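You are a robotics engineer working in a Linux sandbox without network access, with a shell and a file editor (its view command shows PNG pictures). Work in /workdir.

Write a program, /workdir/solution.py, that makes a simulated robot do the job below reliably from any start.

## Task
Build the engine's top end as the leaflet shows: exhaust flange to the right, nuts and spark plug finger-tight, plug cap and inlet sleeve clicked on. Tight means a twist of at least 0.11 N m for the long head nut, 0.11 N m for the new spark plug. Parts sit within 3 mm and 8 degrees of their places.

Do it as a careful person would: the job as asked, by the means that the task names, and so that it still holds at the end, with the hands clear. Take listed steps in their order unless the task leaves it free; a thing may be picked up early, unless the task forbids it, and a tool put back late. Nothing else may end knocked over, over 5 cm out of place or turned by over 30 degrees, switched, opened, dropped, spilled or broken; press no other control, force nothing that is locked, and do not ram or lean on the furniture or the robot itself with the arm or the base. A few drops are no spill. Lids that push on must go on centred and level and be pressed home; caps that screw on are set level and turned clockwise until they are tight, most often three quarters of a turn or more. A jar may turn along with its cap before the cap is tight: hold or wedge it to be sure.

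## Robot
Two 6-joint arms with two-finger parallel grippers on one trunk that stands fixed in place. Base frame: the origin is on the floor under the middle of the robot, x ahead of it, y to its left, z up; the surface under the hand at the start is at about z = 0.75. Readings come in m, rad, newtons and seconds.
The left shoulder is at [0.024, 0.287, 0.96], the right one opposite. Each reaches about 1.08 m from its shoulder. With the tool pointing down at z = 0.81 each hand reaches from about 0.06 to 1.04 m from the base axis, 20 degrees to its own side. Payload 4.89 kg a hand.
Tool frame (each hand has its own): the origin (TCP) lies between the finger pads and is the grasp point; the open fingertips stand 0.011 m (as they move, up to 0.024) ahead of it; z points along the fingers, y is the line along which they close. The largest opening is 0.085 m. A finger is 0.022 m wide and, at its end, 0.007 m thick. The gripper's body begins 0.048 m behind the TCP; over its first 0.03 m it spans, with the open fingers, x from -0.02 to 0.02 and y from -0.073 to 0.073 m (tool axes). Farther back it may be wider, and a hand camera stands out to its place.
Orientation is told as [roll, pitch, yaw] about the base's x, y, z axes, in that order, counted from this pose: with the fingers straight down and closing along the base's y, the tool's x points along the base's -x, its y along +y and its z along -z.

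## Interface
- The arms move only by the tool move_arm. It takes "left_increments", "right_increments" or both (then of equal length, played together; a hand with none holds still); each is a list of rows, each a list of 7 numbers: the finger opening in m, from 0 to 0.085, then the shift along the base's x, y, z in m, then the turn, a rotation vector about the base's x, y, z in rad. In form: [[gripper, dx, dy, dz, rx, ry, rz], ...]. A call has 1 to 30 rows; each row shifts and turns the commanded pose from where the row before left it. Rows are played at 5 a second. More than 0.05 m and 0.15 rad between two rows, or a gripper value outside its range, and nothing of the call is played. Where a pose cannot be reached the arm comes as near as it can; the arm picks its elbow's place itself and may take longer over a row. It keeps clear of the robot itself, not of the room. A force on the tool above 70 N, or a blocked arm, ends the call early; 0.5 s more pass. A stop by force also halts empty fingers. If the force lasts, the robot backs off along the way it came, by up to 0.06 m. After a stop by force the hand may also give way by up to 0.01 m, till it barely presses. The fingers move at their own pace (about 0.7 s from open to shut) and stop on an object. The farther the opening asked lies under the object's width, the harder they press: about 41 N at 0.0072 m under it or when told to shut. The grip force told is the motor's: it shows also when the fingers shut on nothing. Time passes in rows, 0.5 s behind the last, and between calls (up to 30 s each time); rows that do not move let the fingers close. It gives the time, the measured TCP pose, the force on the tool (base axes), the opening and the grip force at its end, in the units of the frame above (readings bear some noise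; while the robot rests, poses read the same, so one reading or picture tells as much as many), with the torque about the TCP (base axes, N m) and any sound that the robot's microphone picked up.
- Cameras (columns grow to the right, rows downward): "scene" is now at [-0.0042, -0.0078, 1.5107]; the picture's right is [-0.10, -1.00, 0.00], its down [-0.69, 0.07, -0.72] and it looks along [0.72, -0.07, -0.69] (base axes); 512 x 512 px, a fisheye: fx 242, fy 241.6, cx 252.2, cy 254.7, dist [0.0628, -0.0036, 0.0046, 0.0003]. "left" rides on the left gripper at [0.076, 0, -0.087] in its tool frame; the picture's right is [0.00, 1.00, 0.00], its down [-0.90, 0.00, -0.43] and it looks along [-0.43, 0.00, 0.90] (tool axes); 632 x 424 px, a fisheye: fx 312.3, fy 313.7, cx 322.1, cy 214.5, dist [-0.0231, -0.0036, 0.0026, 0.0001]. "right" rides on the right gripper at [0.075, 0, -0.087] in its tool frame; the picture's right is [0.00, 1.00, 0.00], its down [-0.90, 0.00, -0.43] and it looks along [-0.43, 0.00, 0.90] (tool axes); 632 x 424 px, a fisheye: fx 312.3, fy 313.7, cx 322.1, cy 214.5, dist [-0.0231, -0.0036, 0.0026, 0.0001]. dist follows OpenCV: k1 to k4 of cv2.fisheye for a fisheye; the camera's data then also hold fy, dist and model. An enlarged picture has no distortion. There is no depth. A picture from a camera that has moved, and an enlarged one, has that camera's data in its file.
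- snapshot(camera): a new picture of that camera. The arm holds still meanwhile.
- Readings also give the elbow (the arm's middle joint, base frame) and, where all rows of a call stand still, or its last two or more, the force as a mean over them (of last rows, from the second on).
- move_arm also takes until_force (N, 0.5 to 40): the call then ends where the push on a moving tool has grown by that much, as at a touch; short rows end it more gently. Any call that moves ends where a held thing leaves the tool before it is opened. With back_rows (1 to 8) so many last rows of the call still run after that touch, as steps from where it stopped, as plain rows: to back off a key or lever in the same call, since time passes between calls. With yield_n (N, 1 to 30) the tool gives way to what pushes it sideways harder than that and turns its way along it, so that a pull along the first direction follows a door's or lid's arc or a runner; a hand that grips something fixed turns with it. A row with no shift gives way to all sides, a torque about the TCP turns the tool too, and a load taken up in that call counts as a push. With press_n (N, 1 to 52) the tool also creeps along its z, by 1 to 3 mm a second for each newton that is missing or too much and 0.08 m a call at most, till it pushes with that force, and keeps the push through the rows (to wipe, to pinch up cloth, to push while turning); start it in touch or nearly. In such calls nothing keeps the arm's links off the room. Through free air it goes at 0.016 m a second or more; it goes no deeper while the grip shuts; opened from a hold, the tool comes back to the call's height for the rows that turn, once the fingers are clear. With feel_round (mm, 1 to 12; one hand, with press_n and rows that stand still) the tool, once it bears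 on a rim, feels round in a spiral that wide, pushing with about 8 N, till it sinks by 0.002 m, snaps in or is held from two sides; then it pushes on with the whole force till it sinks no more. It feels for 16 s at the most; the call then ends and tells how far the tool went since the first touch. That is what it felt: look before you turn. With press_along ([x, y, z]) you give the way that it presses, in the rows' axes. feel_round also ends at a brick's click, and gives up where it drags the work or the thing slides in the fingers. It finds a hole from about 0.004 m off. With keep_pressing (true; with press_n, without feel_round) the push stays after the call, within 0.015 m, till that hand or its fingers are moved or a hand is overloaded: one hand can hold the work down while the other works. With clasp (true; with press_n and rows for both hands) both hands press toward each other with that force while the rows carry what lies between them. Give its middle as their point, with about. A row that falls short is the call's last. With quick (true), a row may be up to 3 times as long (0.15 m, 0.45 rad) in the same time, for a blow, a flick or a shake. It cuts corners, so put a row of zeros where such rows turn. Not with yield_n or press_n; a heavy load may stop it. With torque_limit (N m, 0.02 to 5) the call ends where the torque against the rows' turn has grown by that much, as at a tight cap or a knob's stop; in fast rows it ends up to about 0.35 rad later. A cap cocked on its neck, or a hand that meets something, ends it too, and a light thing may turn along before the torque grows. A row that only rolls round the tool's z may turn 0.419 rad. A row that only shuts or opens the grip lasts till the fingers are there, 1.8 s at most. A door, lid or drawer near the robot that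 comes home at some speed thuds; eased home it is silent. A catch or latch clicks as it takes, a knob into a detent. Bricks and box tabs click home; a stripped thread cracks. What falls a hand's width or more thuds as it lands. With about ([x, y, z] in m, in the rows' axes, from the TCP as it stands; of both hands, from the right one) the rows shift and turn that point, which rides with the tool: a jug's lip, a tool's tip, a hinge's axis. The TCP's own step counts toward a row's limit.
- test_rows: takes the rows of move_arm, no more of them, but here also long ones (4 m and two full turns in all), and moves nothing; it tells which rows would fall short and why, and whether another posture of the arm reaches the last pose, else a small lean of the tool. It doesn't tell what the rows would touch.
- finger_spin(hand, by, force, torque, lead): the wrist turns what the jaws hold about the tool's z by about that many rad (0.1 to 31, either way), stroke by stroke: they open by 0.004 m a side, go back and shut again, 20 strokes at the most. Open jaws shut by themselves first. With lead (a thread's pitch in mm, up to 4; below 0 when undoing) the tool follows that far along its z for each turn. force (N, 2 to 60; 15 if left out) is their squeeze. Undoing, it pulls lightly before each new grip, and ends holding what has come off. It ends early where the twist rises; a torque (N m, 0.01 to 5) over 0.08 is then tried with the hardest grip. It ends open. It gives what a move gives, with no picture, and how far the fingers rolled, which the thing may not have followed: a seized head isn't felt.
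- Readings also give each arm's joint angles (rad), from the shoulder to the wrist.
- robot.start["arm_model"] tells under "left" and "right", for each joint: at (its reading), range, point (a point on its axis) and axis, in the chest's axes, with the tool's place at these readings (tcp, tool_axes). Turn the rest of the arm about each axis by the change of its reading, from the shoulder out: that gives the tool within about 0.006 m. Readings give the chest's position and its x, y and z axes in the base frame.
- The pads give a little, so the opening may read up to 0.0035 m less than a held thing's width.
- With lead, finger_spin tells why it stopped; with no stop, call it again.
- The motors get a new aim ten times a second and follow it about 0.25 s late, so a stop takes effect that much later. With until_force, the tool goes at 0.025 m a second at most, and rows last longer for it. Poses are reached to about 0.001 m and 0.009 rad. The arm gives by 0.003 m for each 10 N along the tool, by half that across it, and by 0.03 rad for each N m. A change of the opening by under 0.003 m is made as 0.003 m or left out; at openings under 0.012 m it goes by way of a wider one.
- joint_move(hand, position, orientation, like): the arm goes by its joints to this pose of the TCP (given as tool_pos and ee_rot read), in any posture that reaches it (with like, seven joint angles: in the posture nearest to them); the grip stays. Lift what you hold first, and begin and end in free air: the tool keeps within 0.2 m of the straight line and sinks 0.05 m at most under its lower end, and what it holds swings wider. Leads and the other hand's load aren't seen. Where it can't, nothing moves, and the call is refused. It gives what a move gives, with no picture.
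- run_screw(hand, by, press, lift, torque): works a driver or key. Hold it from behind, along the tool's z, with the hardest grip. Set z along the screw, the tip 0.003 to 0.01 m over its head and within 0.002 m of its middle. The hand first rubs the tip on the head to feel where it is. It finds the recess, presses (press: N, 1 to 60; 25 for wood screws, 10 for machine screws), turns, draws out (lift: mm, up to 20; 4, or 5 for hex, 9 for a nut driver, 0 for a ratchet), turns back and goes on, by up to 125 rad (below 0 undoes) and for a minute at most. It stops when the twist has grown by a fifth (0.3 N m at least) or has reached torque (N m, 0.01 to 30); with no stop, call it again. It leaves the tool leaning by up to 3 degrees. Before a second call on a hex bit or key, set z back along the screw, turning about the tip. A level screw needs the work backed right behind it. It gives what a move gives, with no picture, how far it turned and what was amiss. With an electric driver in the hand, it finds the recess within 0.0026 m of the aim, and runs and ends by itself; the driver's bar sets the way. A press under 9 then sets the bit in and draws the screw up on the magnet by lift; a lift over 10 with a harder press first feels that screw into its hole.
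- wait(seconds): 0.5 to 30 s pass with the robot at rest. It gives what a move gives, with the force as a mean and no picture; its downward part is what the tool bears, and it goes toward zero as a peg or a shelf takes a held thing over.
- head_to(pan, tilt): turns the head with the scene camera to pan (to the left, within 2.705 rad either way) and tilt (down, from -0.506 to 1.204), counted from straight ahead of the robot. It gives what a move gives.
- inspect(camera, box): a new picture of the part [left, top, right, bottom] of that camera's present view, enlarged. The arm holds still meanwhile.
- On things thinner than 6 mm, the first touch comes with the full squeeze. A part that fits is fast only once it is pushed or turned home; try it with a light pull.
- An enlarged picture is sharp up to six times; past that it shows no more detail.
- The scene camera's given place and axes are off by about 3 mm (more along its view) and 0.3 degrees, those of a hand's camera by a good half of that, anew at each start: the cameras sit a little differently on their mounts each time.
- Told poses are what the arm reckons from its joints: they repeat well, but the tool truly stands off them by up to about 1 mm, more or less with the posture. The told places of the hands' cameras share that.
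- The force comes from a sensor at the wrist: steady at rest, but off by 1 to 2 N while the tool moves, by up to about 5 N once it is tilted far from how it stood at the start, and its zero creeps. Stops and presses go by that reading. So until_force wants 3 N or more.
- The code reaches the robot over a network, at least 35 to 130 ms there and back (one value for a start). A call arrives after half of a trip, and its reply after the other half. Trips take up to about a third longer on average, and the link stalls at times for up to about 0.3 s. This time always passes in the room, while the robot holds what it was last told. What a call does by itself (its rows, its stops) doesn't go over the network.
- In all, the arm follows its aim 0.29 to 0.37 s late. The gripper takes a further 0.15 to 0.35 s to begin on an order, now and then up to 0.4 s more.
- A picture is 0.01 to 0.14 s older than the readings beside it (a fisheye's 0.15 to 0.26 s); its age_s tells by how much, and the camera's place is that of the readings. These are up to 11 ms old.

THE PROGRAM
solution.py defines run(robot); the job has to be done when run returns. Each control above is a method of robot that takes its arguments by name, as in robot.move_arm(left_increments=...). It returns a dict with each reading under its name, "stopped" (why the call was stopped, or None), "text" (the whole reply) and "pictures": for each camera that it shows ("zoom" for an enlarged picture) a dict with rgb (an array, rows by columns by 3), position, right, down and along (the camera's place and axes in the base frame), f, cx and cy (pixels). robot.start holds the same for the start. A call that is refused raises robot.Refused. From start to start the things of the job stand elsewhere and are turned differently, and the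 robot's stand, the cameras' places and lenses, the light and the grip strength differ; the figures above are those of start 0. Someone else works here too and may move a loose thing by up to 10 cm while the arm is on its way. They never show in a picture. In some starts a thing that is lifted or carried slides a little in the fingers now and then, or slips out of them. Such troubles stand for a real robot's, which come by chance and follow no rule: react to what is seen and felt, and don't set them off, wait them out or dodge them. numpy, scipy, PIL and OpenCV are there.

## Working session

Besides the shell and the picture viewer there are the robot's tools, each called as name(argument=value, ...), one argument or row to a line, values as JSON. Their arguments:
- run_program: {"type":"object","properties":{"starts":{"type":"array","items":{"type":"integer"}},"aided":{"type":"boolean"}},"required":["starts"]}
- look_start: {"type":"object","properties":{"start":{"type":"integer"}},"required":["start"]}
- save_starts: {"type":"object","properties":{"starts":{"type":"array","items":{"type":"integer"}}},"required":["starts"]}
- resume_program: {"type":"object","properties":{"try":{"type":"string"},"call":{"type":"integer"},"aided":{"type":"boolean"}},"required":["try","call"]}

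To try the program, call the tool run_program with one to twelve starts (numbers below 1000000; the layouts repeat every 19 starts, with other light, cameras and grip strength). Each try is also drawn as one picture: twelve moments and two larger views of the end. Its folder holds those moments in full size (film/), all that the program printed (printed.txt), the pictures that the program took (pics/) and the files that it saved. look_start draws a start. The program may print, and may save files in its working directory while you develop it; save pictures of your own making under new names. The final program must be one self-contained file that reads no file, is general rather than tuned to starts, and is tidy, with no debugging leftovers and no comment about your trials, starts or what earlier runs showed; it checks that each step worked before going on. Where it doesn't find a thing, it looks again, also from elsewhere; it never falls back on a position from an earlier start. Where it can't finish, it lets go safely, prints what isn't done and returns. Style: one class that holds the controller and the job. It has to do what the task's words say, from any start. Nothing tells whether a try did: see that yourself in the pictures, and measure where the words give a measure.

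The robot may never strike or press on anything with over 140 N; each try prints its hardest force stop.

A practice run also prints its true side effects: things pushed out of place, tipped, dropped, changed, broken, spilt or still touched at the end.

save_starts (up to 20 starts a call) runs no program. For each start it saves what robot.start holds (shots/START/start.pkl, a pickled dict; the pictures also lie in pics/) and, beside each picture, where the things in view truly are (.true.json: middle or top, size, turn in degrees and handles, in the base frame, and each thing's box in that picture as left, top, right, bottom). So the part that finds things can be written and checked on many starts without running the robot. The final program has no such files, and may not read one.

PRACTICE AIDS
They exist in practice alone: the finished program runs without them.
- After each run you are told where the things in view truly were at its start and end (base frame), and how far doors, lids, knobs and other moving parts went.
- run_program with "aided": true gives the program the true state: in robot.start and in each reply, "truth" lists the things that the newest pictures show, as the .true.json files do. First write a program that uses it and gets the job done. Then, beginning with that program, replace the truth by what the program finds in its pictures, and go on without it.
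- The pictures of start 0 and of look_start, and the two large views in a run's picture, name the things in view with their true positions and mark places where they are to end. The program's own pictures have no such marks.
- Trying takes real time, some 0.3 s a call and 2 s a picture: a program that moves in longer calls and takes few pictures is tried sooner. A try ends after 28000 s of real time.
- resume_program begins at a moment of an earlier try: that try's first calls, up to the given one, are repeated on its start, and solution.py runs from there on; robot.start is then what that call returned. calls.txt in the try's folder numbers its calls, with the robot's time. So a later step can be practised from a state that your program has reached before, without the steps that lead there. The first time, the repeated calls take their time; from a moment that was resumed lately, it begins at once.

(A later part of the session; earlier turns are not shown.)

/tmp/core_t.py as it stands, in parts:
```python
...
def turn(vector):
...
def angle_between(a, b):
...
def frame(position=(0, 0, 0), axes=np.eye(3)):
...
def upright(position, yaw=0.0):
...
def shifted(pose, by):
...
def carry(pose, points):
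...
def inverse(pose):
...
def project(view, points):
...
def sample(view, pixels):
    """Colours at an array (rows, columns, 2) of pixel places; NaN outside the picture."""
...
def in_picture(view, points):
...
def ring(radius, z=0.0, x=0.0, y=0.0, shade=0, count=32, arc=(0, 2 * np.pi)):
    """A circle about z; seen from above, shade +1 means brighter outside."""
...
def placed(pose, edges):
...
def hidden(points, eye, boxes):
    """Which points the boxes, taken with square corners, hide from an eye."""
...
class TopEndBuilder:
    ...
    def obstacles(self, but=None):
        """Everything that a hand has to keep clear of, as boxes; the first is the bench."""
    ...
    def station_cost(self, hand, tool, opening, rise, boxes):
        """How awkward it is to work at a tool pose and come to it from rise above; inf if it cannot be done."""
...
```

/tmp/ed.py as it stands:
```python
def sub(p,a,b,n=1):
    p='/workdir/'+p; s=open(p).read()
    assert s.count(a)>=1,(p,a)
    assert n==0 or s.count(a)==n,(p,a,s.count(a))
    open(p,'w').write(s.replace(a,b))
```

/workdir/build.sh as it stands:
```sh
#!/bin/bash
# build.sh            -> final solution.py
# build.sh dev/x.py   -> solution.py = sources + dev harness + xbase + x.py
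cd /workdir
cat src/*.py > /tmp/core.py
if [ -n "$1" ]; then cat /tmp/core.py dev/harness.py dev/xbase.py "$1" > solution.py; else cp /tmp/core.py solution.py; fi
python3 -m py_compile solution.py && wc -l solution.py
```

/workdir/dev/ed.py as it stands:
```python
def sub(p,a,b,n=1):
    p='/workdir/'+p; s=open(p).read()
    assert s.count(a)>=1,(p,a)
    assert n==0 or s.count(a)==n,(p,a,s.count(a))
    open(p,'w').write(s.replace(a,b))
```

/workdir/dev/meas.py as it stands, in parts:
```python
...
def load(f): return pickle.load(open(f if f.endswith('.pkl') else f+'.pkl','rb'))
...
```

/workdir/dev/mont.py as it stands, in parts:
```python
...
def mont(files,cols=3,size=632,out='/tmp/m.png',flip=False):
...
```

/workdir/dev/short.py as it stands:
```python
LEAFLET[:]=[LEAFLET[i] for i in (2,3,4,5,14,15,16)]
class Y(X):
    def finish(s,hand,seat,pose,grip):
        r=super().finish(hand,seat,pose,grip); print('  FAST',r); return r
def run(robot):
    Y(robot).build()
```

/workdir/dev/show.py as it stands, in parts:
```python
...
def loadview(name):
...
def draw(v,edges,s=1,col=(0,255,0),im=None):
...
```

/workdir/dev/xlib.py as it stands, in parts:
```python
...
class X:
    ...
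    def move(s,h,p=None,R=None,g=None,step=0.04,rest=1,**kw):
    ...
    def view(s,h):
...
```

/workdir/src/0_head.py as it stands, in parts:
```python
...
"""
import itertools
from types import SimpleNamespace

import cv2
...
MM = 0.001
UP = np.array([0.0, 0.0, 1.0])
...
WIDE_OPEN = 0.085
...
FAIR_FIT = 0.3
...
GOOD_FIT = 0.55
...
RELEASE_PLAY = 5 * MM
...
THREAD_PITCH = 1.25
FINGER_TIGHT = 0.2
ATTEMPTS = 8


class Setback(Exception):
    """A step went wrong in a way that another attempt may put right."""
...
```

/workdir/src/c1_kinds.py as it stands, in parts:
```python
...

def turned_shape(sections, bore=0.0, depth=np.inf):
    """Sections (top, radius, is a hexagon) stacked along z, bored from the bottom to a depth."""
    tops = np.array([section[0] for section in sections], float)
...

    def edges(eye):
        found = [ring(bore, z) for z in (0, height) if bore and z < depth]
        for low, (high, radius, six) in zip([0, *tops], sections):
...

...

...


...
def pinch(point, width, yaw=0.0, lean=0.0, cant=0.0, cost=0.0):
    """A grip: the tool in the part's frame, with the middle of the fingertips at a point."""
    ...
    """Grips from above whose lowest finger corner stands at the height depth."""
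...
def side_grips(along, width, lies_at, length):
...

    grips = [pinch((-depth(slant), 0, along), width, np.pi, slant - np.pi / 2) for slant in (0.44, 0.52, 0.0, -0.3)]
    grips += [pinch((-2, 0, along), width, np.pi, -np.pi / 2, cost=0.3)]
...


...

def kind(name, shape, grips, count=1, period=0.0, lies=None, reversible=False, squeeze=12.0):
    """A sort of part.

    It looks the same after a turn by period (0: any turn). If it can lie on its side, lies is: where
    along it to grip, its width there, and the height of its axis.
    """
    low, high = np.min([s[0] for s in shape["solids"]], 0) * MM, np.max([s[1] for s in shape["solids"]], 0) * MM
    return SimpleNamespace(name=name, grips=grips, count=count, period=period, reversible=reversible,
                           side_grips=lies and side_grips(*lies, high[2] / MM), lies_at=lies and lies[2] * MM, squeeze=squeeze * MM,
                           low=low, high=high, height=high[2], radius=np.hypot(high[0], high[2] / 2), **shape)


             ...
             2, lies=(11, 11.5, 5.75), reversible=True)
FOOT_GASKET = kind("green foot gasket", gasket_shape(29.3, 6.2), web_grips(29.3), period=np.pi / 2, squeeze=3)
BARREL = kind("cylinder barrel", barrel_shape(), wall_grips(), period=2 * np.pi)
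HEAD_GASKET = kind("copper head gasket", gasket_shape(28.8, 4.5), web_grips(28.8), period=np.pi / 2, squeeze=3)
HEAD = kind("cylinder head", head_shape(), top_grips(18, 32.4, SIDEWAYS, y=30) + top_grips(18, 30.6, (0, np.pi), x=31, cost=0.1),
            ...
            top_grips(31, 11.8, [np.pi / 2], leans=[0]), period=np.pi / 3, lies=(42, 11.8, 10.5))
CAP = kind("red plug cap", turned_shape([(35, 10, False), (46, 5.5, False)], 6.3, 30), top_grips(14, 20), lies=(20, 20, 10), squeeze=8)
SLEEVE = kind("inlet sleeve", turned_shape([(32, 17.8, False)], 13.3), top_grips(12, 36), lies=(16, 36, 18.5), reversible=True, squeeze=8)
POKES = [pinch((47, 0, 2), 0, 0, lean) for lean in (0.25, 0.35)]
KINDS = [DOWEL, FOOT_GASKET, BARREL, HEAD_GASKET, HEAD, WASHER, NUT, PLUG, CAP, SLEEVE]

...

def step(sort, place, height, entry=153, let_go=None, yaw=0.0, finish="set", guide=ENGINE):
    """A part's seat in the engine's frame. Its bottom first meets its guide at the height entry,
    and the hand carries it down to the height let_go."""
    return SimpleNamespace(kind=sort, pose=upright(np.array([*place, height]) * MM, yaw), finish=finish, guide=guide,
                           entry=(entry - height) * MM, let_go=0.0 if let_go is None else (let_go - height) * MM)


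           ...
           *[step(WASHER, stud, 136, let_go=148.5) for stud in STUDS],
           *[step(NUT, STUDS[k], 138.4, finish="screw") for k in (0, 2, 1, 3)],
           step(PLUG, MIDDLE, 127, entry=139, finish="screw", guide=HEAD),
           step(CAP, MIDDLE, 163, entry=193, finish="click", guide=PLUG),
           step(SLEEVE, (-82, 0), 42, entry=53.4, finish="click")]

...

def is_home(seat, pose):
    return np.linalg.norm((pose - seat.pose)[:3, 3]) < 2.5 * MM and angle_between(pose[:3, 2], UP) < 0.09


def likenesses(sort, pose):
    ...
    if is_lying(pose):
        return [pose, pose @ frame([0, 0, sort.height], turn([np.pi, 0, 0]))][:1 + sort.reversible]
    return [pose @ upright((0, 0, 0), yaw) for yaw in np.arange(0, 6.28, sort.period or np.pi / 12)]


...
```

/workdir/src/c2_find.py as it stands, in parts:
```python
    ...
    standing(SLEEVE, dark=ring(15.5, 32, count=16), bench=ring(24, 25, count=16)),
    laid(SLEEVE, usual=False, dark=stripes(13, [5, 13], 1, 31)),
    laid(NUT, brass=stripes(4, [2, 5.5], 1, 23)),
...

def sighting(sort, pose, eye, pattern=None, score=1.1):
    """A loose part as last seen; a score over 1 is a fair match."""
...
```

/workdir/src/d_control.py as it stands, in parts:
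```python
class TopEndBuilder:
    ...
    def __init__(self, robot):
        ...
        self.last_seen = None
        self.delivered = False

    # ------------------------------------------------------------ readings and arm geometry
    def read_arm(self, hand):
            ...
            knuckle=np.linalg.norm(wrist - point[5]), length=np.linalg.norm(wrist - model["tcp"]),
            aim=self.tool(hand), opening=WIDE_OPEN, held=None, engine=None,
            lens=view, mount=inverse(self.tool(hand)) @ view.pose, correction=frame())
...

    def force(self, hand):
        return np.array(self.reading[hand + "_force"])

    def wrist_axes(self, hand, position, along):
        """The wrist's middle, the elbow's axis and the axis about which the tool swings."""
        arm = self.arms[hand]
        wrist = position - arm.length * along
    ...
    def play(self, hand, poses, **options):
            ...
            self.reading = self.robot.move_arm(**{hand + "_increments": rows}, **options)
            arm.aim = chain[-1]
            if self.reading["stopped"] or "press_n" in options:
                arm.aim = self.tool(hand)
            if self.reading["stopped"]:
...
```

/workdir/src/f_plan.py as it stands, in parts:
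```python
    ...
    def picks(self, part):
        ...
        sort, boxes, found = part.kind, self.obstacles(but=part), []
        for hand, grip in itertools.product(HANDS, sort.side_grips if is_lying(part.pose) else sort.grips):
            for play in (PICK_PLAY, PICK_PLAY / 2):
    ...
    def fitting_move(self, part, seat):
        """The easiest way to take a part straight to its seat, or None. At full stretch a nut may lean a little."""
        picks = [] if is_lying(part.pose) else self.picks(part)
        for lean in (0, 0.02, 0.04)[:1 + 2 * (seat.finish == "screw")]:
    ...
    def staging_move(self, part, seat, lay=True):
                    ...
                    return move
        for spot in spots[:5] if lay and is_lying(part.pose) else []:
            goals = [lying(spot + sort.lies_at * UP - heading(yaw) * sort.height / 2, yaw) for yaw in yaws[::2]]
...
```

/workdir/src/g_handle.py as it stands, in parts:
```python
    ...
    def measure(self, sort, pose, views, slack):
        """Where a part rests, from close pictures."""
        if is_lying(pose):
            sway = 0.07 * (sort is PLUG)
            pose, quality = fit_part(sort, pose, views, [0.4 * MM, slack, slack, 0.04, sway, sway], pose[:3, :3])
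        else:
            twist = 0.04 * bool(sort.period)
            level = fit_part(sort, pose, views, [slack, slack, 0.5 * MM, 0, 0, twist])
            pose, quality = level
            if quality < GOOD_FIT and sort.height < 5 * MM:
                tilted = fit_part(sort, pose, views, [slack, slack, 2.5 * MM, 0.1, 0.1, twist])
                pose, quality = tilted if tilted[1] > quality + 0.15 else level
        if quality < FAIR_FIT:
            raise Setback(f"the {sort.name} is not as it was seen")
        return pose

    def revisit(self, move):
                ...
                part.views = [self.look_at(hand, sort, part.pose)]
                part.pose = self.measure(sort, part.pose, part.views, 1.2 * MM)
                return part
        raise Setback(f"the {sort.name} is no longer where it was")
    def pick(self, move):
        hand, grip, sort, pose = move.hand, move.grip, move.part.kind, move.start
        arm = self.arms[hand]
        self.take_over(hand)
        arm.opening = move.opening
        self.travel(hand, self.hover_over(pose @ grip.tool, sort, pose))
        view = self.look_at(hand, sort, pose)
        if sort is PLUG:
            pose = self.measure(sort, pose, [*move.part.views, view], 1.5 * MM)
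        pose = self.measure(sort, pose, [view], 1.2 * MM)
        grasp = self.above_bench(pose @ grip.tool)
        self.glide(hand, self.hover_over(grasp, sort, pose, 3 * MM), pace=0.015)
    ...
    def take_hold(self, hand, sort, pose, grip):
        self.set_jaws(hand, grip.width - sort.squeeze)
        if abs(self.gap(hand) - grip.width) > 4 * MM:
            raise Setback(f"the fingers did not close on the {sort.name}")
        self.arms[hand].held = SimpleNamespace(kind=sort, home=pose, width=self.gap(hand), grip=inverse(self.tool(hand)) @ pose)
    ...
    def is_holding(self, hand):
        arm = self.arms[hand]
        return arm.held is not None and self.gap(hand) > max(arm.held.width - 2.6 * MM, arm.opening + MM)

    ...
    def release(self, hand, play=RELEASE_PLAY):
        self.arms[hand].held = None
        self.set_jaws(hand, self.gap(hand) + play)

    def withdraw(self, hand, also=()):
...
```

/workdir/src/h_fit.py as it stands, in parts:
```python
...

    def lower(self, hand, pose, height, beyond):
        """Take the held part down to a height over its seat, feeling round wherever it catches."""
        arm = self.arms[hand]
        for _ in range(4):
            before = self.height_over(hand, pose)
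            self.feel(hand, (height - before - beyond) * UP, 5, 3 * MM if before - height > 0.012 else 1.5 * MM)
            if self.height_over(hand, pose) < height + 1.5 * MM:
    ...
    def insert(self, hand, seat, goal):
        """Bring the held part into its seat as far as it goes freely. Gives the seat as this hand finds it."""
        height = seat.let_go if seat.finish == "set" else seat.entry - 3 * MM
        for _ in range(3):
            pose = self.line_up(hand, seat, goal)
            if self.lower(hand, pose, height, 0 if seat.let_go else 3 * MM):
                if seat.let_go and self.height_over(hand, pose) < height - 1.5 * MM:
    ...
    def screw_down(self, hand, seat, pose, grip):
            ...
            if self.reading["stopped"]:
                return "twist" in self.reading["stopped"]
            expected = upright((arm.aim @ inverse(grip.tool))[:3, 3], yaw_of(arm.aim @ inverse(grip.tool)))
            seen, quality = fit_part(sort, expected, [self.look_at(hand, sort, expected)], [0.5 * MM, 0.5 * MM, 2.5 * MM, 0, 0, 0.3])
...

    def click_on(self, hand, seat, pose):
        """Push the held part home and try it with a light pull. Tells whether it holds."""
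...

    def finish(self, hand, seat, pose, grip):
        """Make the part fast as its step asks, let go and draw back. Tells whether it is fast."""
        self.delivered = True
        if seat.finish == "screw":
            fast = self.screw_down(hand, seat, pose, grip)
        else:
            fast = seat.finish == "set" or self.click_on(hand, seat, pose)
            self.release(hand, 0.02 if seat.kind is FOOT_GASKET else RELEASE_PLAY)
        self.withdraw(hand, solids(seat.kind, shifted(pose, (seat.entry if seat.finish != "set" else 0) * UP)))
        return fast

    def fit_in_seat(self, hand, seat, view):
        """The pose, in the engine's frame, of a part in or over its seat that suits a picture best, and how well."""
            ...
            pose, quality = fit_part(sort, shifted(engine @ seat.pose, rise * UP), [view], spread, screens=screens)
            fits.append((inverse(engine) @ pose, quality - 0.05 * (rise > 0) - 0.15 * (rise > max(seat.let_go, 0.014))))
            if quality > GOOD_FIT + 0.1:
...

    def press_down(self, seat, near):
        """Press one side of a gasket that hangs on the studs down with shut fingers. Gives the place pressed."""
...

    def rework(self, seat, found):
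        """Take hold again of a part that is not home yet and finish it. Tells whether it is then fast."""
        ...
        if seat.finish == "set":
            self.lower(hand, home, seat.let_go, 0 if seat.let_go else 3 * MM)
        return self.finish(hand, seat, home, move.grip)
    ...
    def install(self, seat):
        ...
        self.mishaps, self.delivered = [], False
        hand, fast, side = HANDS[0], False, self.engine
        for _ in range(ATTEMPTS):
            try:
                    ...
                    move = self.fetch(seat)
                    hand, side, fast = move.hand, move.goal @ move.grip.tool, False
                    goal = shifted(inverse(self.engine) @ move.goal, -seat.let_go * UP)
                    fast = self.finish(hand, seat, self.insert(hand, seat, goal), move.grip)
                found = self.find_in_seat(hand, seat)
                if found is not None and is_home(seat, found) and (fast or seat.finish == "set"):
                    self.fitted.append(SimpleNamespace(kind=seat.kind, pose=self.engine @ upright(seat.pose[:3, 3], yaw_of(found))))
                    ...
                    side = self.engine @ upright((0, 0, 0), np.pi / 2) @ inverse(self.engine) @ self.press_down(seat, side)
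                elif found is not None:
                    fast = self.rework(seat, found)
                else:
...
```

```bash
cd /workdir/dev && cat > /tmp/e1.py <<'EOF'
from ed import sub
sub('src/0_head.py','import itertools\n','import itertools\nimport re\n')
sub('src/0_head.py','FINGER_TIGHT = 0.2\n','FINGER_TIGHT = 0.2\nTIGHT_ENOUGH = 0.15\n')
C='src/c1_kinds.py'
sub(C,'''def kind(name, shape, grips, count=1, period=0.0, lies=None, reversible=False, squeeze=12.0):
    """A sort of part.

    It looks the same after a turn by period (0: any turn). If it can lie on its side, lies is: where
    along it to grip, its width there, and the height of its axis.
    """''','''def kind(name, shape, grips, count=1, period=0.0, lies=None, reversible=False, squeeze=12.0, pokes=(), hue=None):
    """A sort of part.

    It looks the same after a turn by period (0: any turn). If it can lie on its side, lies is: where
    along it to grip, its width there, and the height of its axis. pokes are ways to press on it with
    the fingertips. hue is a tone axis and the least amount by which the part outdoes steel along it.
    """''')
sub(C,'reversible=reversible,\n','reversible=reversible, pokes=pokes, hue=hue,\n')
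sub(C,'''web_grips(29.3), period=np.pi / 2, squeeze=3)''','''web_grips(29.3), period=np.pi / 2, squeeze=3,
                   pokes=[pinch((47, 0, 2), 0, 0, lean) for lean in (0.25, 0.35)], hue=(1, 0.13))''')
sub(C,'web_grips(28.8), period=np.pi / 2, squeeze=3)','web_grips(28.8), period=np.pi / 2, squeeze=3, hue=(0, 0.4))')
sub(C,'''top_grips(14, 20), lies=(20, 20, 10), squeeze=8)''','''top_grips(14, 20), lies=(20, 20, 10), squeeze=8,
           pokes=top_grips(46, 0, leans=(0, -0.06, 0.06)))''')
sub(C,'''SLEEVE = kind("inlet sleeve", turned_shape([(32, 17.8, False)], 13.3), top_grips(12, 36), lies=(16, 36, 18.5), reversible=True, squeeze=8)
POKES = [pinch((47, 0, 2), 0, 0, lean) for lean in (0.25, 0.35)]
''','''SLEEVE = kind("inlet sleeve", turned_shape([(9, 18.4, False), (21.7, 17.3, False), (28, 17.5, False), (32, 17.3, False)], 12.9),
              top_grips(13, 35), lies=(16, 36, 18.4), squeeze=6, pokes=top_grips(32, 23, leans=(0, -0.06, 0.06)))
''')
sub(C,'step(PLUG, MIDDLE, 127,','step(PLUG, MIDDLE, 128,')
sub(C,'step(CAP, MIDDLE, 163, entry=193','step(CAP, MIDDLE, 167, entry=194')
sub(C,'(-82, 0), 42, entry','(-82, 0), 41.4, entry')
sub(C,'''    return np.linalg.norm((pose - seat.pose)[:3, 3]) < 2.5 * MM and angle_between(pose[:3, 2], UP) < 0.09
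''','''    miss = (pose - seat.pose)[:3, 3]
    return np.linalg.norm(miss[:2]) < 2.5 * MM and abs(miss[2]) < (2.6 if seat.finish == "set" else 4) * MM and angle_between(pose[:3, 2], UP) < 0.09


def end_for_end(sort, pose):
    return pose @ frame([0, 0, sort.height], turn([np.pi, 0, 0]))
''')
sub(C,'[pose, pose @ frame([0, 0, sort.height], turn([np.pi, 0, 0]))][:1','[pose, end_for_end(sort, pose)][:1')
sub('src/c2_find.py','''def sighting(sort''','''def hue_share(sort, pose, engine, view):
    """How much of a gasket on the engine has its colour, judged against the top of the piston."""
    def tones(points):
        return (np.log(sample(view, project(view, points[None])) + 0.04) @ TONE_AXES)[0, :, sort.hue[0]]

    webs = carry(pose, WEBS[:, :3] * MM)
    webs = webs[in_picture(view, webs) & ~hidden(webs, view.pose[:3, 3], [*view.fingers, *solids(ENGINE, engine)[7:]])]
    steel = np.median(tones(carry(engine, ring(8, 110, count=8)[:, :3] * MM)))
    return float(np.mean(tones(webs) - steel > sort.hue[1])) if len(webs) else 0.0


def sighting(sort''')
D='src/d_control.py'
sub(D,'opening=WIDE_OPEN, held=None, engine=None,','opening=WIDE_OPEN, span=0.0, held=None, engine=None,')
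sub(D,'''    def force(self, hand):
        return np.array(self.reading[hand + "_force"])
''','''    def force(self, hand):
        return np.array(self.reading[hand + "_force"])

    def is_squeezing(self, hand):
        return self.reading[hand + "_finger_force"] > 1.5
''')
G='src/g_handle.py'
sub(G,'''        """Where a part rests, from close pictures."""
        if is_lying(pose):
            sway = 0.07 * (sort is PLUG)
            pose, quality = fit_part(sort, pose, views, [0.4 * MM, slack, slack, 0.04, sway, sway], pose[:3, :3])
        else:
            twist = 0.04 * bool(sort.period)
            level = fit_part(sort, pose, views, [slack, slack, 0.5 * MM, 0, 0, twist])
            pose, quality = level
            if quality < GOOD_FIT and sort.height < 5 * MM:
                tilted = fit_part(sort, pose, views, [slack, slack, 2.5 * MM, 0.1, 0.1, twist])
                pose, quality = tilted if tilted[1] > quality + 0.15 else level
        if quality < FAIR_FIT:
            raise Setback(f"the {sort.name} is not as it was seen")
        return pose
''','''        """Where a part rests, from close pictures, and how well that suits them."""
        if is_lying(pose):
            sway = 0.07 * (sort is PLUG)
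            return max((fit_part(sort, way, views, [0.4 * MM, slack, slack, 0.04, sway, sway], way[:3, :3])
                        for way in [pose, end_for_end(sort, pose)][:1 + (sort is SLEEVE and len(views) == 1)]), key=lambda fit: fit[1])
        twist = 0.04 * bool(sort.period)
        level = fit_part(sort, pose, views, [slack, slack, 0.5 * MM, 0, 0, twist])
        if level[1] < GOOD_FIT and sort.height < 5 * MM:
            tilted = fit_part(sort, level[0], views, [slack, slack, 2.5 * MM, 0.1, 0.1, twist])
            if tilted[1] > level[1] + 0.15:
                return tilted
        return level
''')
sub(G,'''                part.pose = self.measure(sort, part.pose, part.views, 1.2 * MM)
''','''                pose, quality = self.measure(sort, part.pose, part.views, 1.2 * MM)
                if quality >= FAIR_FIT:
                    part.pose = pose
''')
sub(G,'''            pose = self.measure(sort, pose, [*move.part.views, view], 1.5 * MM)
        pose = self.measure(sort, pose, [view], 1.2 * MM)
''','''            pose, _ = self.measure(sort, pose, [*move.part.views, view], 1.5 * MM)
        pose, quality = self.measure(sort, pose, [view], 1.2 * MM)
        if quality < FAIR_FIT or pose[:3, 2] @ move.start[:3, 2] < 0:
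            raise Setback(f"the {sort.name} is not as it was seen")
''')
sub(G,'''        self.set_jaws(hand, grip.width - sort.squeeze)
        if abs(self.gap(hand) - grip.width) > 4 * MM:
''','''        self.arms[hand].span = grip.width
        self.set_jaws(hand, grip.width - sort.squeeze)
        if not (self.is_squeezing(hand) and -6.5 * MM < self.gap(hand) - grip.width < 4 * MM):
''')
sub(G,'''arm.held is not None and self.gap(hand) > max(arm.held.width - 2.6 * MM, arm.opening + MM)''','''arm.held is not None and self.is_squeezing(hand) and self.gap(hand) > arm.held.width - 2.6 * MM''')
sub(G,'''        self.arms[hand].held = None
        self.set_jaws(hand, self.gap(hand) + play)
''','''        arm = self.arms[hand]
        self.set_jaws(hand, max(self.gap(hand), arm.span - 2 * MM) + play)
        arm.held, arm.span = None, 0.0
''')
H='src/h_fit.py'
sub(H,'''                return "twist" in self.reading["stopped"]
''','''                twists = re.findall(r"([0-9.]+) N m", self.reading["stopped"])
                return "rose to the torque" in self.reading["stopped"] or any(float(twist) >= TIGHT_ENOUGH for twist in twists)
''')
s=open('/workdir/'+H).read()
a=s.index('    def click_on('); b=s.index('    def fit_in_seat(')
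s=s[:a]+'''    def finish(self, hand, seat, pose, grip):
        """Screw the part down if its step asks for that, let go and draw back. Tells whether it is fast."""
        self.delivered = True
        if seat.finish == "screw":
            fast = self.screw_down(hand, seat, pose, grip)
        else:
            fast = seat.finish == "set"
            self.release(hand, 0.02 if seat.kind is FOOT_GASKET else RELEASE_PLAY)
        self.withdraw(hand, solids(seat.kind, shifted(pose, (seat.entry if seat.finish != "set" else 0) * UP)))
        return fast

'''+s[b:]
a=s.index('    def press_down('); b=s.index('    def rework(')
s=s[:a]+'''    def touch(self, seat, place, rise, near):
        """Bring the fingertips down on a part that is at most rise above a place. Gives the hand that did."""
        boxes = self.obstacles()
        ways = [(self.station_cost(hand, pose @ poke.tool, poke.width, rise, boxes) + poke.cost
                 + 30 * np.linalg.norm((pose @ poke.tool - near)[:2, 3]), hand, poke, pose @ poke.tool)
                for hand in HANDS for pose in likenesses(seat.kind, self.engine @ place) for poke in seat.kind.pokes]
        cost, hand, poke, tool = min(ways, key=lambda way: way[0])
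        if cost == np.inf:
            raise Setback(f"the {seat.kind.name} cannot be pressed down")
        self.take_over(hand)
        self.arms[hand].opening = poke.width
        self.travel(hand, shifted(self.arms[hand].engine @ inverse(self.engine) @ tool, (rise + 0.012) * UP))
        self.feel(hand, -(rise + 0.017) * UP, 4, 2.5 * MM)
        return hand

    def press_down(self, seat, near):
        """Press one side of a gasket that hangs on the studs down. Gives the place pressed."""
        hand = self.touch(seat, seat.pose, seat.let_go, near)
        pressed = self.tool(hand)
        self.withdraw(hand)
        return pressed

    def click_on(self, seat, found):
        """Press a part harder and harder until it is heard to snap home. Tells whether it was."""
        hand = self.touch(seat, seat.pose, (found - seat.pose)[2, 3] + 3 * MM, self.engine @ seat.pose)
        arm, snapped = self.arms[hand], False
        for force in (15, 28, 40, 52):
            self.play(hand, [arm.aim] * 4, press_n=force, press_along=[0, 0, -1])
            if snapped:
                break
            snapped = bool(re.search("heard:.*(snap|click)", self.reading["text"]))
        self.play(hand, [arm.aim] * 3, press_n=1, press_along=[0, 0, -1])
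        self.withdraw(hand, solids(seat.kind, self.engine @ found))
        return snapped

'''+s[b:]
open('/workdir/'+H,'w').write(s)
sub(H,'''            fits.append((inverse(engine) @ pose, quality - 0.05''','''            if sort.hue:
                quality *= min(hue_share(sort, pose, engine, view) / 0.8, 1)
            fits.append((inverse(engine) @ pose, quality - 0.05''')
sub(H,'''        hand, fast, side = HANDS[0], False, self.engine
''','''        hand, fast, side, presses = HANDS[0], False, self.engine, 0
''')
sub(H,'''(fast or seat.finish == "set"):''','''(fast or seat.finish == "set" or presses > 1):''')
sub(H,'''                elif found is not None:
                    fast = self.rework''','''                elif found is not None and seat.finish == "click":
                    fast, presses = self.click_on(seat, found), presses + 1
                elif found is not None:
                    fast = self.rework''')
EOF
python3 /tmp/e1.py && cd .. && cat dev/t.py | head -40; cat dev/ov.py; grep -n "=====\|spin\|until_force\|feel_round" runs/024_start2/printed.txt | tail -32 | cut -c1-230
```

```text
import sys,pickle,glob,json,os,time
sys.path.insert(0,'/workdir/dev'); sys.path.insert(0,'/workdir')
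from mont import mont
exec(compile(''.join(open(f).read() for f in sorted(glob.glob('/workdir/src/*.py'))),'/tmp/core_t.py','exec'))
open('/tmp/core_t.py','w').write(''.join(open(f).read() for f in sorted(glob.glob('/workdir/src/*.py'))))
np.set_printoptions(precision=4,suppress=True,linewidth=170)
exec(open('/workdir/dev/show.py').read())
# ov.py RUNDIR cols size n1 n2 ... : overlays of fits / plain views
from t import *
by={k.name:k for k in KINDS+[ENGINE]}
d='/workdir/runs/'+sys.argv[1]; ims=[]
for n in sys.argv[4:]:
    f=glob.glob(f'{d}/{int(n):03d}_*.fit')
    if f:
        F=pickle.load(open(f[0],'rb')); v=loadview(d+'/'+F['view']); K=by[F['kind']]; im=draw(v,placed(F['end'],seen_edges(K,F['end'],v,F['screens']))); t=os.path.basename(f[0])[:-4]+f" {F['q']:.2f}"
    else:
        f=glob.glob(f'{d}/{int(n):03d}_*.png'); im=cv2.imread(f[0]); t=os.path.basename(f[0])[:-4]
    cv2.putText(im,t,(4,22),0,.75,(0,255,255),2); ims.append(im)
mont(ims,int(sys.argv[2]),int(sys.argv[3]))
38: 225.9 #68 l until_force=5: tcp [-39.1  -0.7 170.5] part [ 0.4 -0.2 87.3] F [ 1.  -0.5 -9. ] gap 25.6/39.3 stopped in row 25 (left hand): FORCE
39: 234.9 #69 l press_n=8 feel_round=3: tcp [-37.7  -0.9 132.6] part [ 1.4 -0.2 49.2] F [ 0.  -3.1 -6.2] gap 25.6/39.1 the left tool went since the first touch: [0.0013, -0.0001, 0.0002] | stopped in row 3 (left hand): it sank and
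47:===== 2 copper head gasket
52: 258.6 #81 l until_force=6: tcp [-128.4  335.7   31.5] F [-0.4 -0.3  1.2] gap 28.1/0.0 
58: 278.4 #94 l until_force=5: tcp [  1.8  36.4 146.7] part [  1.2   0.4 125.9] F [-0.7 -0.9  0.3] gap 18.4/17.4 
66:===== 3 cylinder head
71: 296.3 #106 l until_force=6: tcp [ 87.5 184.9  41.4] F [-0.4 -1.6  0.3] gap 41.2/0.0 
77: 318.9 #119 l until_force=5: tcp [-26.8   0.  171.7] part [  1.2  -0.1 130.3] F [-0.3 -0.5 -3.4] gap 32.4/39.1 
85:===== 4 new spark plug
91: 343.8 #132 r until_force=6: tcp [ -62.6 -298.3   27.4] F [0.3 0.1 0.9] gap 20.3/0.0 
95: 360.5 #141 r until_force=3: tcp [ -22.9 -324.8   52.7] part [ -31.5 -340.    -0.8] F [1.3 0.3 0.8] gap 12.1/39.2 stopped in row 8 (right hand): FORCE
102: 381.3 #151 r until_force=6: tcp [ -32.3 -340.5   55.5] F [0.7 0.7 0.2] gap 20.9/0.1 
108: 400.1 #162 r until_force=5: tcp [  1.    0.  189.7] part [  1.    0.1 134.6] F [0.2 0.6 4.3] gap 12.1/38.9 
110: 464.7 #164 r spin: tcp [  1.    0.4 185.8] part [  0.   -0.3 130.5] F [ 1.1  0.9 -0.3] gap 18.4/0.1 fingers rolled: 18.5 | strokes: 7
112: 545.2 #166 r spin: tcp [  1.1  -0.9 184.3] F [ 1.   0.5 -0.4] gap 18.4/0.0 fingers rolled: 13.928 | strokes: 8 | stopped: it turns too hard, or the strokes slip, at about 0.19 N m
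117: 556.3 #171 r until_force=6: tcp [  0.1  -0.4 183. ] F [ 0.3  0.5 -0.3] gap 20.9/0.1 
119: 596.1 #173 r spin: tcp [  1.4  -0.6 183.1] part [  1.7  -0.  127.2] F [ 0.6  0.5 -0.4] gap 18.4/0.1 fingers rolled: 3.159 | strokes: 5 | stopped: it turns too hard, or the strokes slip, at about 0.18 N m
124: 605.9 #178 r until_force=6: tcp [  0.1   0.  182.6] F [ 0.4  0.6 -0.1] gap 20.3/0.1 
126: 648.0 #180 r spin: tcp [  1.3  -0.8 182.6] part [  2.   -0.7 127.3] F [ 0.   0.7 -0.5] gap 18.4/0.0 fingers rolled: 3.264 | strokes: 5 | stopped: the twist at the wrist rose to the torque asked for
132:===== 5 red plug cap
137: 665.2 #190 r until_force=6: tcp [  51.6 -223.6   26.6] F [ 0.1 -0.2  0.8] gap 29.2/0.1 
141: 679.8 #198 r until_force=3: tcp [  74.3 -236.8   31.2] part [  69.6 -220.    -1.6] F [ 1.8  2.6 -0.3] gap 19.6/39.1 stopped in row 9 (right hand): FORCE
147: 699.4 #208 r until_force=6: tcp [  70.3 -220.    37.5] F [0.4 0.8 0.4] gap 29.5/0.1 
153: 718.0 #220 r until_force=5: tcp [  1.9   0.1 225.7] part [  1.2  -0.1 187. ] F [-0.3  0.5 -0.7] gap 20.0/38.8 
155: 723.8 #222 r until_force=40: tcp [  2.1  -0.4 204.3] part [  1.8  -0.6 165.4] F [-3.3 -2.1 27.3] gap 19.6/39.4 heard: snap
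158: 728.2 #225 r until_force=4: tcp [  2.9   0.2 190.3] part [  2.6   0.1 151.4] F [ 0.4  0.  -0.2] gap 19.6/39.1 stopped in row 5 (right hand): FORCE
159: 730.4 #226 r until_force=8: tcp [  3.    0.2 190.3] part [  2.6   0.1 151.4] F [0.4 0.  0.4] gap 19.6/39.1 stopped in row 8 (right hand): FORCE
166:===== 6 inlet sleeve
171: 747.9 #237 r until_force=6: tcp [  -2.4 -256.1   36.1] F [-0.1  0.8  0. ] gap 45.2/0.0 
182: 777.3 #254 r until_force=6: tcp [ -41.8 -290.7   35.6] F [0.3 1.1 0.3] gap 45.2/0.0 
191: 796.4 #266 r until_force=6: tcp [ -40.1 -294.6   37.6] F [ 0.7  1.6 -0.5] gap 44.8/0.0 
199: 815.4 #278 r until_force=6: tcp [ -44.9 -293.9   37. ] F [0.1 0.6 0.7] gap 44.8/0.0 
```

```bash
cd /workdir/dev && cat > /tmp/e2.py <<'EOF'
from ed import sub
C='src/c1_kinds.py'; H='src/h_fit.py'; D='src/d_control.py'
sub(C,'''def step(sort, place, height, entry=153, let_go=None, yaw=0.0, finish="set", guide=ENGINE):
    """A part's seat in the engine's frame. Its bottom first meets its guide at the height entry,
    and the hand carries it down to the height let_go."""
    return SimpleNamespace(kind=sort, pose=upright(np.array([*place, height]) * MM, yaw), finish=finish, guide=guide,
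                           entry=(entry - height) * MM, let_go=0.0 if let_go is None else (let_go - height) * MM)
''','''def step(sort, place, height, entry=153, let_go=None, free=None, yaw=0.0, finish="set", guide=ENGINE):
    """A part's seat in the engine's frame.

    Its bottom first meets its guide at the height entry. The hand goes no lower with it than let_go.
    If it is to be screwed or clicked on, it first has to sink to the height free without force.
    """
    sunk = free or let_go or height
    return SimpleNamespace(kind=sort, pose=upright(np.array([*place, height]) * MM, yaw), finish=finish, guide=guide,
                           entry=(entry - height) * MM, let_go=((let_go or height) - height) * MM, free=(sunk - height) * MM,
                           beyond=(sunk - height if finish == "click" else 0 if let_go else 3) * MM)
''')
sub(C,'138.4, finish="screw")','138.4, free=150, finish="screw")')
sub(C,'entry=139, finish="screw"','entry=139, free=136, finish="screw"')
sub(C,'entry=194, finish="click"','entry=194, free=180, finish="click"')
sub(C,'entry=53.4, finish="click"','entry=53.4, free=50, finish="click"')
sub(H,'''    def lower(self, hand, pose, height, beyond):
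        """Take the held part down to a height over its seat, feeling round wherever it catches."""
        arm = self.arms[hand]
''','''    def lower(self, hand, seat, pose):
        """Take the held part down into its seat, feeling round wherever it catches. Tells whether it went."""
        arm, height = self.arms[hand], seat.free
''')
sub(H,'(height - before - beyond) * UP','(height - before - seat.beyond) * UP')
sub(H,'''        height = seat.let_go if seat.finish == "set" else seat.entry - 3 * MM
''','''        height = seat.free
''')
sub(H,'self.lower(hand, pose, height, 0 if seat.let_go else 3 * MM)','self.lower(hand, seat, pose)')
sub(H,'self.lower(hand, home, seat.let_go, 0 if seat.let_go else 3 * MM)','self.lower(hand, seat, home)')
sub(H,'''        arm, snapped = self.arms[hand], False
        for force in (15, 28, 40, 52):
            self.play(hand, [arm.aim] * 4, press_n=force, press_along=[0, 0, -1])
            if snapped:
                break
            snapped = bool(re.search("heard:.*(snap|click)", self.reading["text"]))
''','''        arm = self.arms[hand]
        for force in (15, 28, 40, 52):
            self.play(hand, [arm.aim] * 5, press_n=force, press_along=[0, 0, -1])
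            if self.snapped:
                break
''')
sub(H,'        return snapped\n','        return self.snapped\n')
sub(H,'''                    hand, side, fast = move.hand, move.goal @ move.grip.tool, False
''','''                    hand, side = move.hand, move.goal @ move.grip.tool
                    fast, presses, self.snapped = False, 0, False
''')
sub(D,'''        self.delivered = False
''','''        self.delivered = self.snapped = False
''')
sub(D,'''            arm.aim = chain[-1]
''','''            arm.aim = chain[-1]
            self.snapped |= bool(re.search("heard:.*(snap|click)", self.reading["text"]))
''')
EOF
python3 /tmp/e2.py && cat > /tmp/q.py <<'EOF'
from t import *
d='/workdir/runs/024_start2/'
by={k.name:k for k in KINDS+[ENGINE]}
ims=[]
for n in (106,107,110,111,113,114,120,122):
    F=pickle.load(open(glob.glob(f'{d}{n}_*.fit')[0],'rb')); v=loadview(d+F['view'])
    for st in ([F['start']] if not is_lying(F['start']) else [F['start'],end_for_end(SLEEVE,F['start'])]):
        p,q=fit_part(SLEEVE,st,[v],F['spread'],st[:3,:3] if is_lying(st) else np.eye(3)); print(n,round(F['q'],2),round(q,2),(middle_of(SLEEVE,p)-middle_of(SLEEVE,F['end']))*1000)
        ims.append(draw(v,placed(p,seen_edges(SLEEVE,p,v))))
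mont(ims,5,380)
EOF
cp /tmp/q.py q.py; python3 q.py
```

```text
106 0.62 0.8 [ 0.4051 -0.1577  0.2971]
107 0.53 0.79 [0.0236 0.3889 0.3589]
110 0.53 0.38 [-0.7032 -0.0467 -0.0384]
111 0.42 0.32 [-0.7333  1.2992  0.0298]
113 0.56 0.42 [-0.7718 -0.3517 -0.0427]
114 0.42 0.42 [-0.03   -0.0413  0.0427]
120 0.24 0.2 [-1.022  -1.2297 -0.0355]
120 0.24 0.17 [-0.6757 -0.5433 -0.0021]
122 0.27 0.18 [-0.4163  0.3219 -0.0129]
122 0.27 0.17 [-0.0269 -0.0911 -0.0142]
```

View /tmp/m.png

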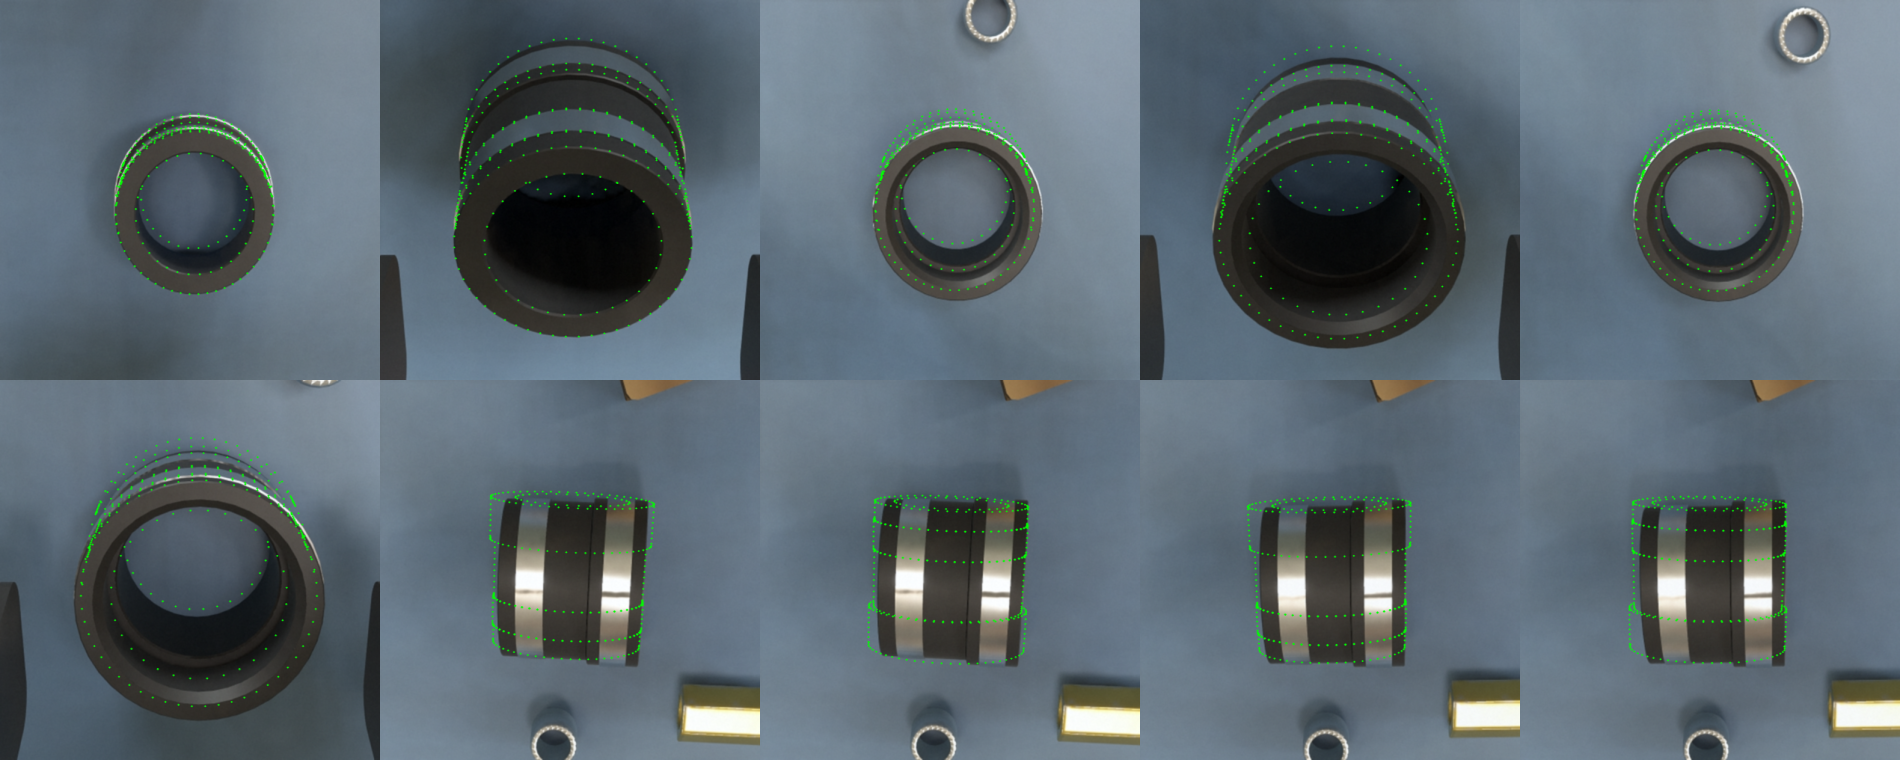

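```bash
cd /workdir/dev && cat > /tmp/e3.py <<'EOF'
from ed import sub
C='src/c1_kinds.py'; H='src/h_fit.py'; D='src/d_control.py'; G='src/g_handle.py'; P='src/f_plan.py'
sub(C,'''def turned_shape(sections, bore=0.0, depth=np.inf):
    """Sections (top, radius, is a hexagon) stacked along z, bored from the bottom to a depth."""''','''def turned_shape(sections, bore=0.0, depth=np.inf, mouth=None):
    """Sections (top, radius, is a hexagon) stacked along z, bored from a mouth at the bottom to a depth."""''')
sub(C,'[ring(bore, z) for z in (0, height) if bore and z < depth]','[ring(radius, z) for radius, z in ((mouth or bore, 0), (bore, height)) if bore and z < depth]')
sub(C,'''turned_shape([(9, 18.4, False), (21.7, 17.3, False), (28, 17.5, False), (32, 17.3, False)], 12.9),''',
'''turned_shape([(top, 18.4 if top < 13 else 17.3, False) for top in (2.7, 9, 12, 21.7, 28, 32)], 12.9, mouth=15.7),''')
sub(C,'for slant in (0.44, 0.52, 0.0, -0.3)]','for slant in (0.44, 0.52, 0.0, -0.3, -0.5)]')
sub(C,'''def is_home(''','''def is_upright(pose):
    return bool(pose[2, 2] >= 0.7)


def is_home(''')
sub(P,'sort.side_grips if is_lying(part.pose) else sort.grips','sort.grips if is_upright(part.pose) else sort.side_grips')
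sub(P,'picks = [] if is_lying(part.pose) else self.picks(part)','picks = self.picks(part) if is_upright(part.pose) else []')
sub(P,'if lay and is_lying(part.pose) else []','if lay and not is_upright(part.pose) else []')
sub(G,'''            return max((fit_part(sort, way, views, [0.4 * MM, slack, slack, 0.04, sway, sway], way[:3, :3])
                        for way in [pose, end_for_end(sort, pose)][:1 + (sort is SLEEVE and len(views) == 1)]), key=lambda fit: fit[1])
''','''            return fit_part(sort, pose, views, [0.4 * MM, slack, slack, 0.04, sway, sway], pose[:3, :3])
''')
sub(G,'''                pose, quality = self.measure(sort, part.pose, part.views, 1.2 * MM)
                if quality >= FAIR_FIT:
''','''                ways = [part.pose, end_for_end(sort, part.pose)][:1 + (sort is SLEEVE)]
                pose, quality = max((self.measure(sort, way, part.views, 1.2 * MM) for way in ways), key=lambda fit: fit[1])
                if quality >= FAIR_FIT:
''')
sub(G,''' or pose[:3, 2] @ move.start[:3, 2] < 0:''',':')
sub('src/c2_find.py','dark=stripes(13, [5, 13], 1, 31))','dark=stripes(13, [3, 8, 13], 11, 20))')
EOF
python3 /tmp/e3.py && cat > q.py <<'EOF'
from t import *
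d='/workdir/runs/024_start2/'
by={k.name:k for k in KINDS+[ENGINE]}
ims=[]
for n in (106,107,110,111,113,114):
    F=pickle.load(open(glob.glob(f'{d}{n}_*.fit')[0],'rb')); v=loadview(d+F['view']); R=[]
    for st in [F['start'],end_for_end(SLEEVE,F['start'])]:
        p,q=fit_part(SLEEVE,st,[v],F['spread']); R.append((q,p))
    print(n,[round(q,2) for q,p in R]); p=max(R,key=lambda r:r[0])[1]
    ims.append(draw(v,placed(p,seen_edges(SLEEVE,p,v))))
for n,m in ((119,120),(121,122)):
    v=loadview(d+f'{n}_stock'); F=pickle.load(open(glob.glob(f'{d}{m}_*.fit')[0],'rb')); c=middle_of(SLEEVE,F['start'])*[1,1,0]+[0,0,.75]
    plan=plan_of(v,c,.16,.0008)
    for pat in PART_LOOKS:
        if pat.kind is SLEEVE: M=matches(plan,pat,.12,2); print(n,is_lying(pat.pose),[round(s,2) for s,_ in M]); best=M[0][1] if is_lying(pat.pose) else None
    v=loadview(d+F['view']); R=[]
    for st in [best,end_for_end(SLEEVE,best)]:
        p,q=fit_part(SLEEVE,st,[v],F['spread'],st[:3,:3]); R.append((q,p))
    print(m,[round(q,2) for q,p in R]); p=max(R,key=lambda r:r[0])[1]
    ims.append(draw(v,placed(p,seen_edges(SLEEVE,p,v))))
mont(ims,4,330)
EOF
python3 q.py; cat d4.py | head -50
```

```text
106 [0.88, 0.55]
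107 [0.84, 0.38]
110 [0.39, 0.87]
111 [0.38, 0.77]
113 [0.4, 0.89]
114 [0.41, 0.84]
119 False [0.38, 0.14]
119 True [0.66, 0.14]
120 [0.54, 0.35]
121 False [0.38, 0.14]
121 True [0.67, 0.14]
122 [0.59, 0.35]
from t import *
from mock import Mock
from truth import truth
EXTRA={3:[('hollow dowel',.867,-.169)],6:[('hollow dowel',.847,-.222)],7:[('hollow dowel',.956,-.238)],10:[('hollow dowel',.93,-.124)]}
for s in map(int,sys.argv[1:]):
    T=[(t['name'],np.array(t['centre']),t['tilt']>45) for t in truth(s)]+[(n,np.array([x,y,.758]),False) for n,x,y in EXTRA.get(s,[])]
    b=TopEndBuilder(Mock(s)); t0=time.time()
    for f in sorted(glob.glob(f'/workdir/runs/013_start{s}/s??.vw')):
        v=loadview(f); b.sheet=v.sheet; b.move_map(v.engine); b.take_stock(v,v.aim,.13)
    print('== start',s,len(b.loose),round(time.time()-t0)); good=[]
    for p in b.loose:
        m=middle_of(p.kind,p.pose); d=min([np.linalg.norm(c-m) for n,c,l in T if n==p.kind.name and l==is_lying(p.pose)],default=1)
        if d>(.009 if p.kind is BARREL else .0035): print('   ?',p.kind.name,'LS'[not is_lying(p.pose)],np.round((m-b.engine[:3,3])*1000),round(p.score,2),round(d*1000,1))
        else: good.append(f'{p.kind.name.split()[-1]} {p.score:.2f}')
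    print('   ',*sorted(good))
    for K in KINDS:
        n=sum(p.kind is K for p in b.loose)
        if n!=K.count: print('   COUNT',K.name,n)
    pickle.dump([(p.kind.name,p.pose) for p in b.loose]+[('engine',b.engine),('sheet',b.sheet)],open(f'/tmp/loose{s}.pkl','wb'))
```

View /tmp/m.png

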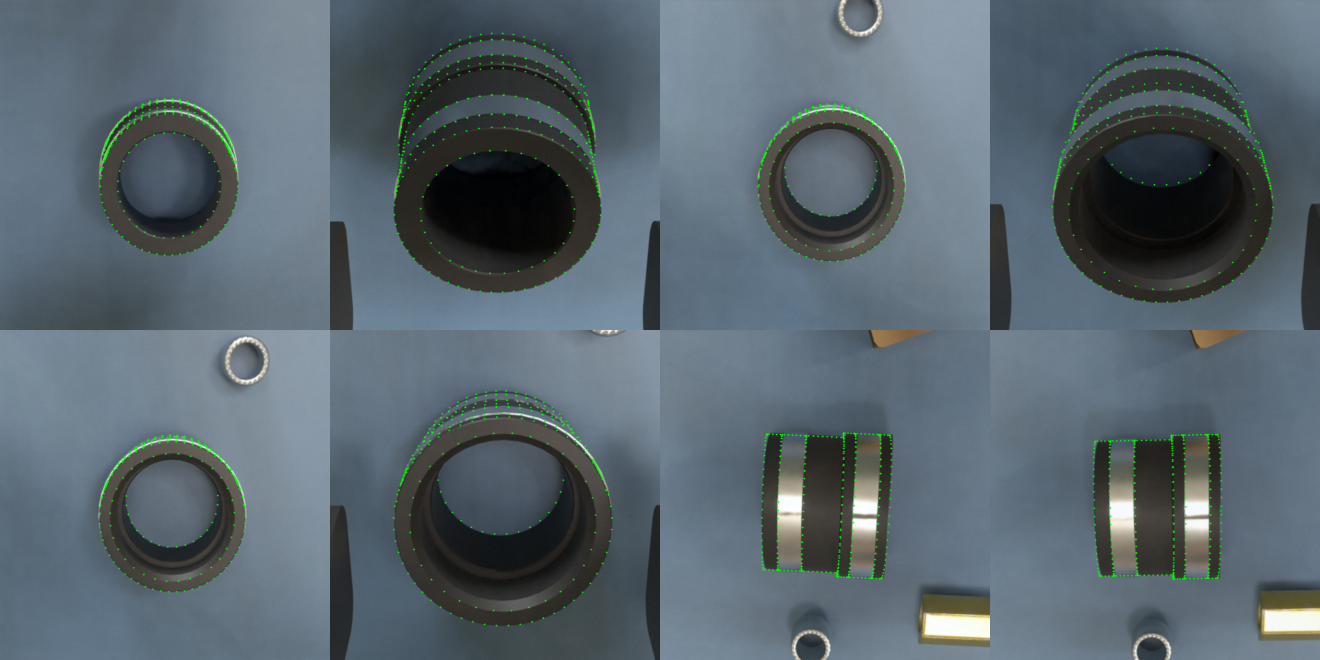

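```bash
cd /workdir/dev && python3 d4.py 0 3 5 7 11 2>&1 | cut -c1-250; cd .. && ./build.sh dev/short.py
```

```text
== start 0 0 0
   
   COUNT hollow dowel 0
   COUNT green foot gasket 0
   COUNT cylinder barrel 0
   COUNT copper head gasket 0
   COUNT cylinder head 0
   COUNT head washer 0
   COUNT long head nut 0
   COUNT new spark plug 0
   COUNT red plug cap 0
   COUNT inlet sleeve 0
== start 3 18 18
   ? long head nut S [  35. -203.   12.] 1.39 116.8
    barrel 1.73 cap 2.13 dowel 1.63 dowel 1.64 gasket 2.02 gasket 2.56 head 2.04 nut 1.61 nut 1.76 nut 2.03 nut 2.11 plug 1.75 sleeve 1.53 washer 1.59 washer 1.64 washer 2.07 washer 2.23
   COUNT long head nut 5
== start 5 0 0
   
   COUNT hollow dowel 0
   COUNT green foot gasket 0
   COUNT cylinder barrel 0
   COUNT copper head gasket 0
   COUNT cylinder head 0
   COUNT head washer 0
   COUNT long head nut 0
   COUNT new spark plug 0
   COUNT red plug cap 0
   COUNT inlet sleeve 0
== start 7 17 17
   ? cylinder barrel S [-86. 161.  34.] 1.8 9.2
   ? head washer S [  15. -147.   13.] 1.82 47.9
    cap 2.09 dowel 1.46 dowel 1.46 gasket 1.70 gasket 2.59 head 1.90 nut 1.70 nut 1.82 nut 1.83 nut 1.88 plug 1.71 sleeve 1.53 washer 1.55 washer 1.84 washer 2.00
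== start 11 18 17
   ? copper head gasket S [-91. 336.  12.] 1.56 3.9
   ? inlet sleeve S [  52. -465.   16.] 1.87 1000
   ? long head nut S [  11. -287.   12.] 1.19 1000
    barrel 1.79 cap 2.17 dowel 1.44 dowel 1.55 gasket 2.55 head 2.10 nut 1.52 nut 1.66 nut 1.84 nut 2.04 plug 1.56 washer 1.50 washer 1.62 washer 1.94 washer 2.09
   COUNT long head nut 5
1862 solution.py
```

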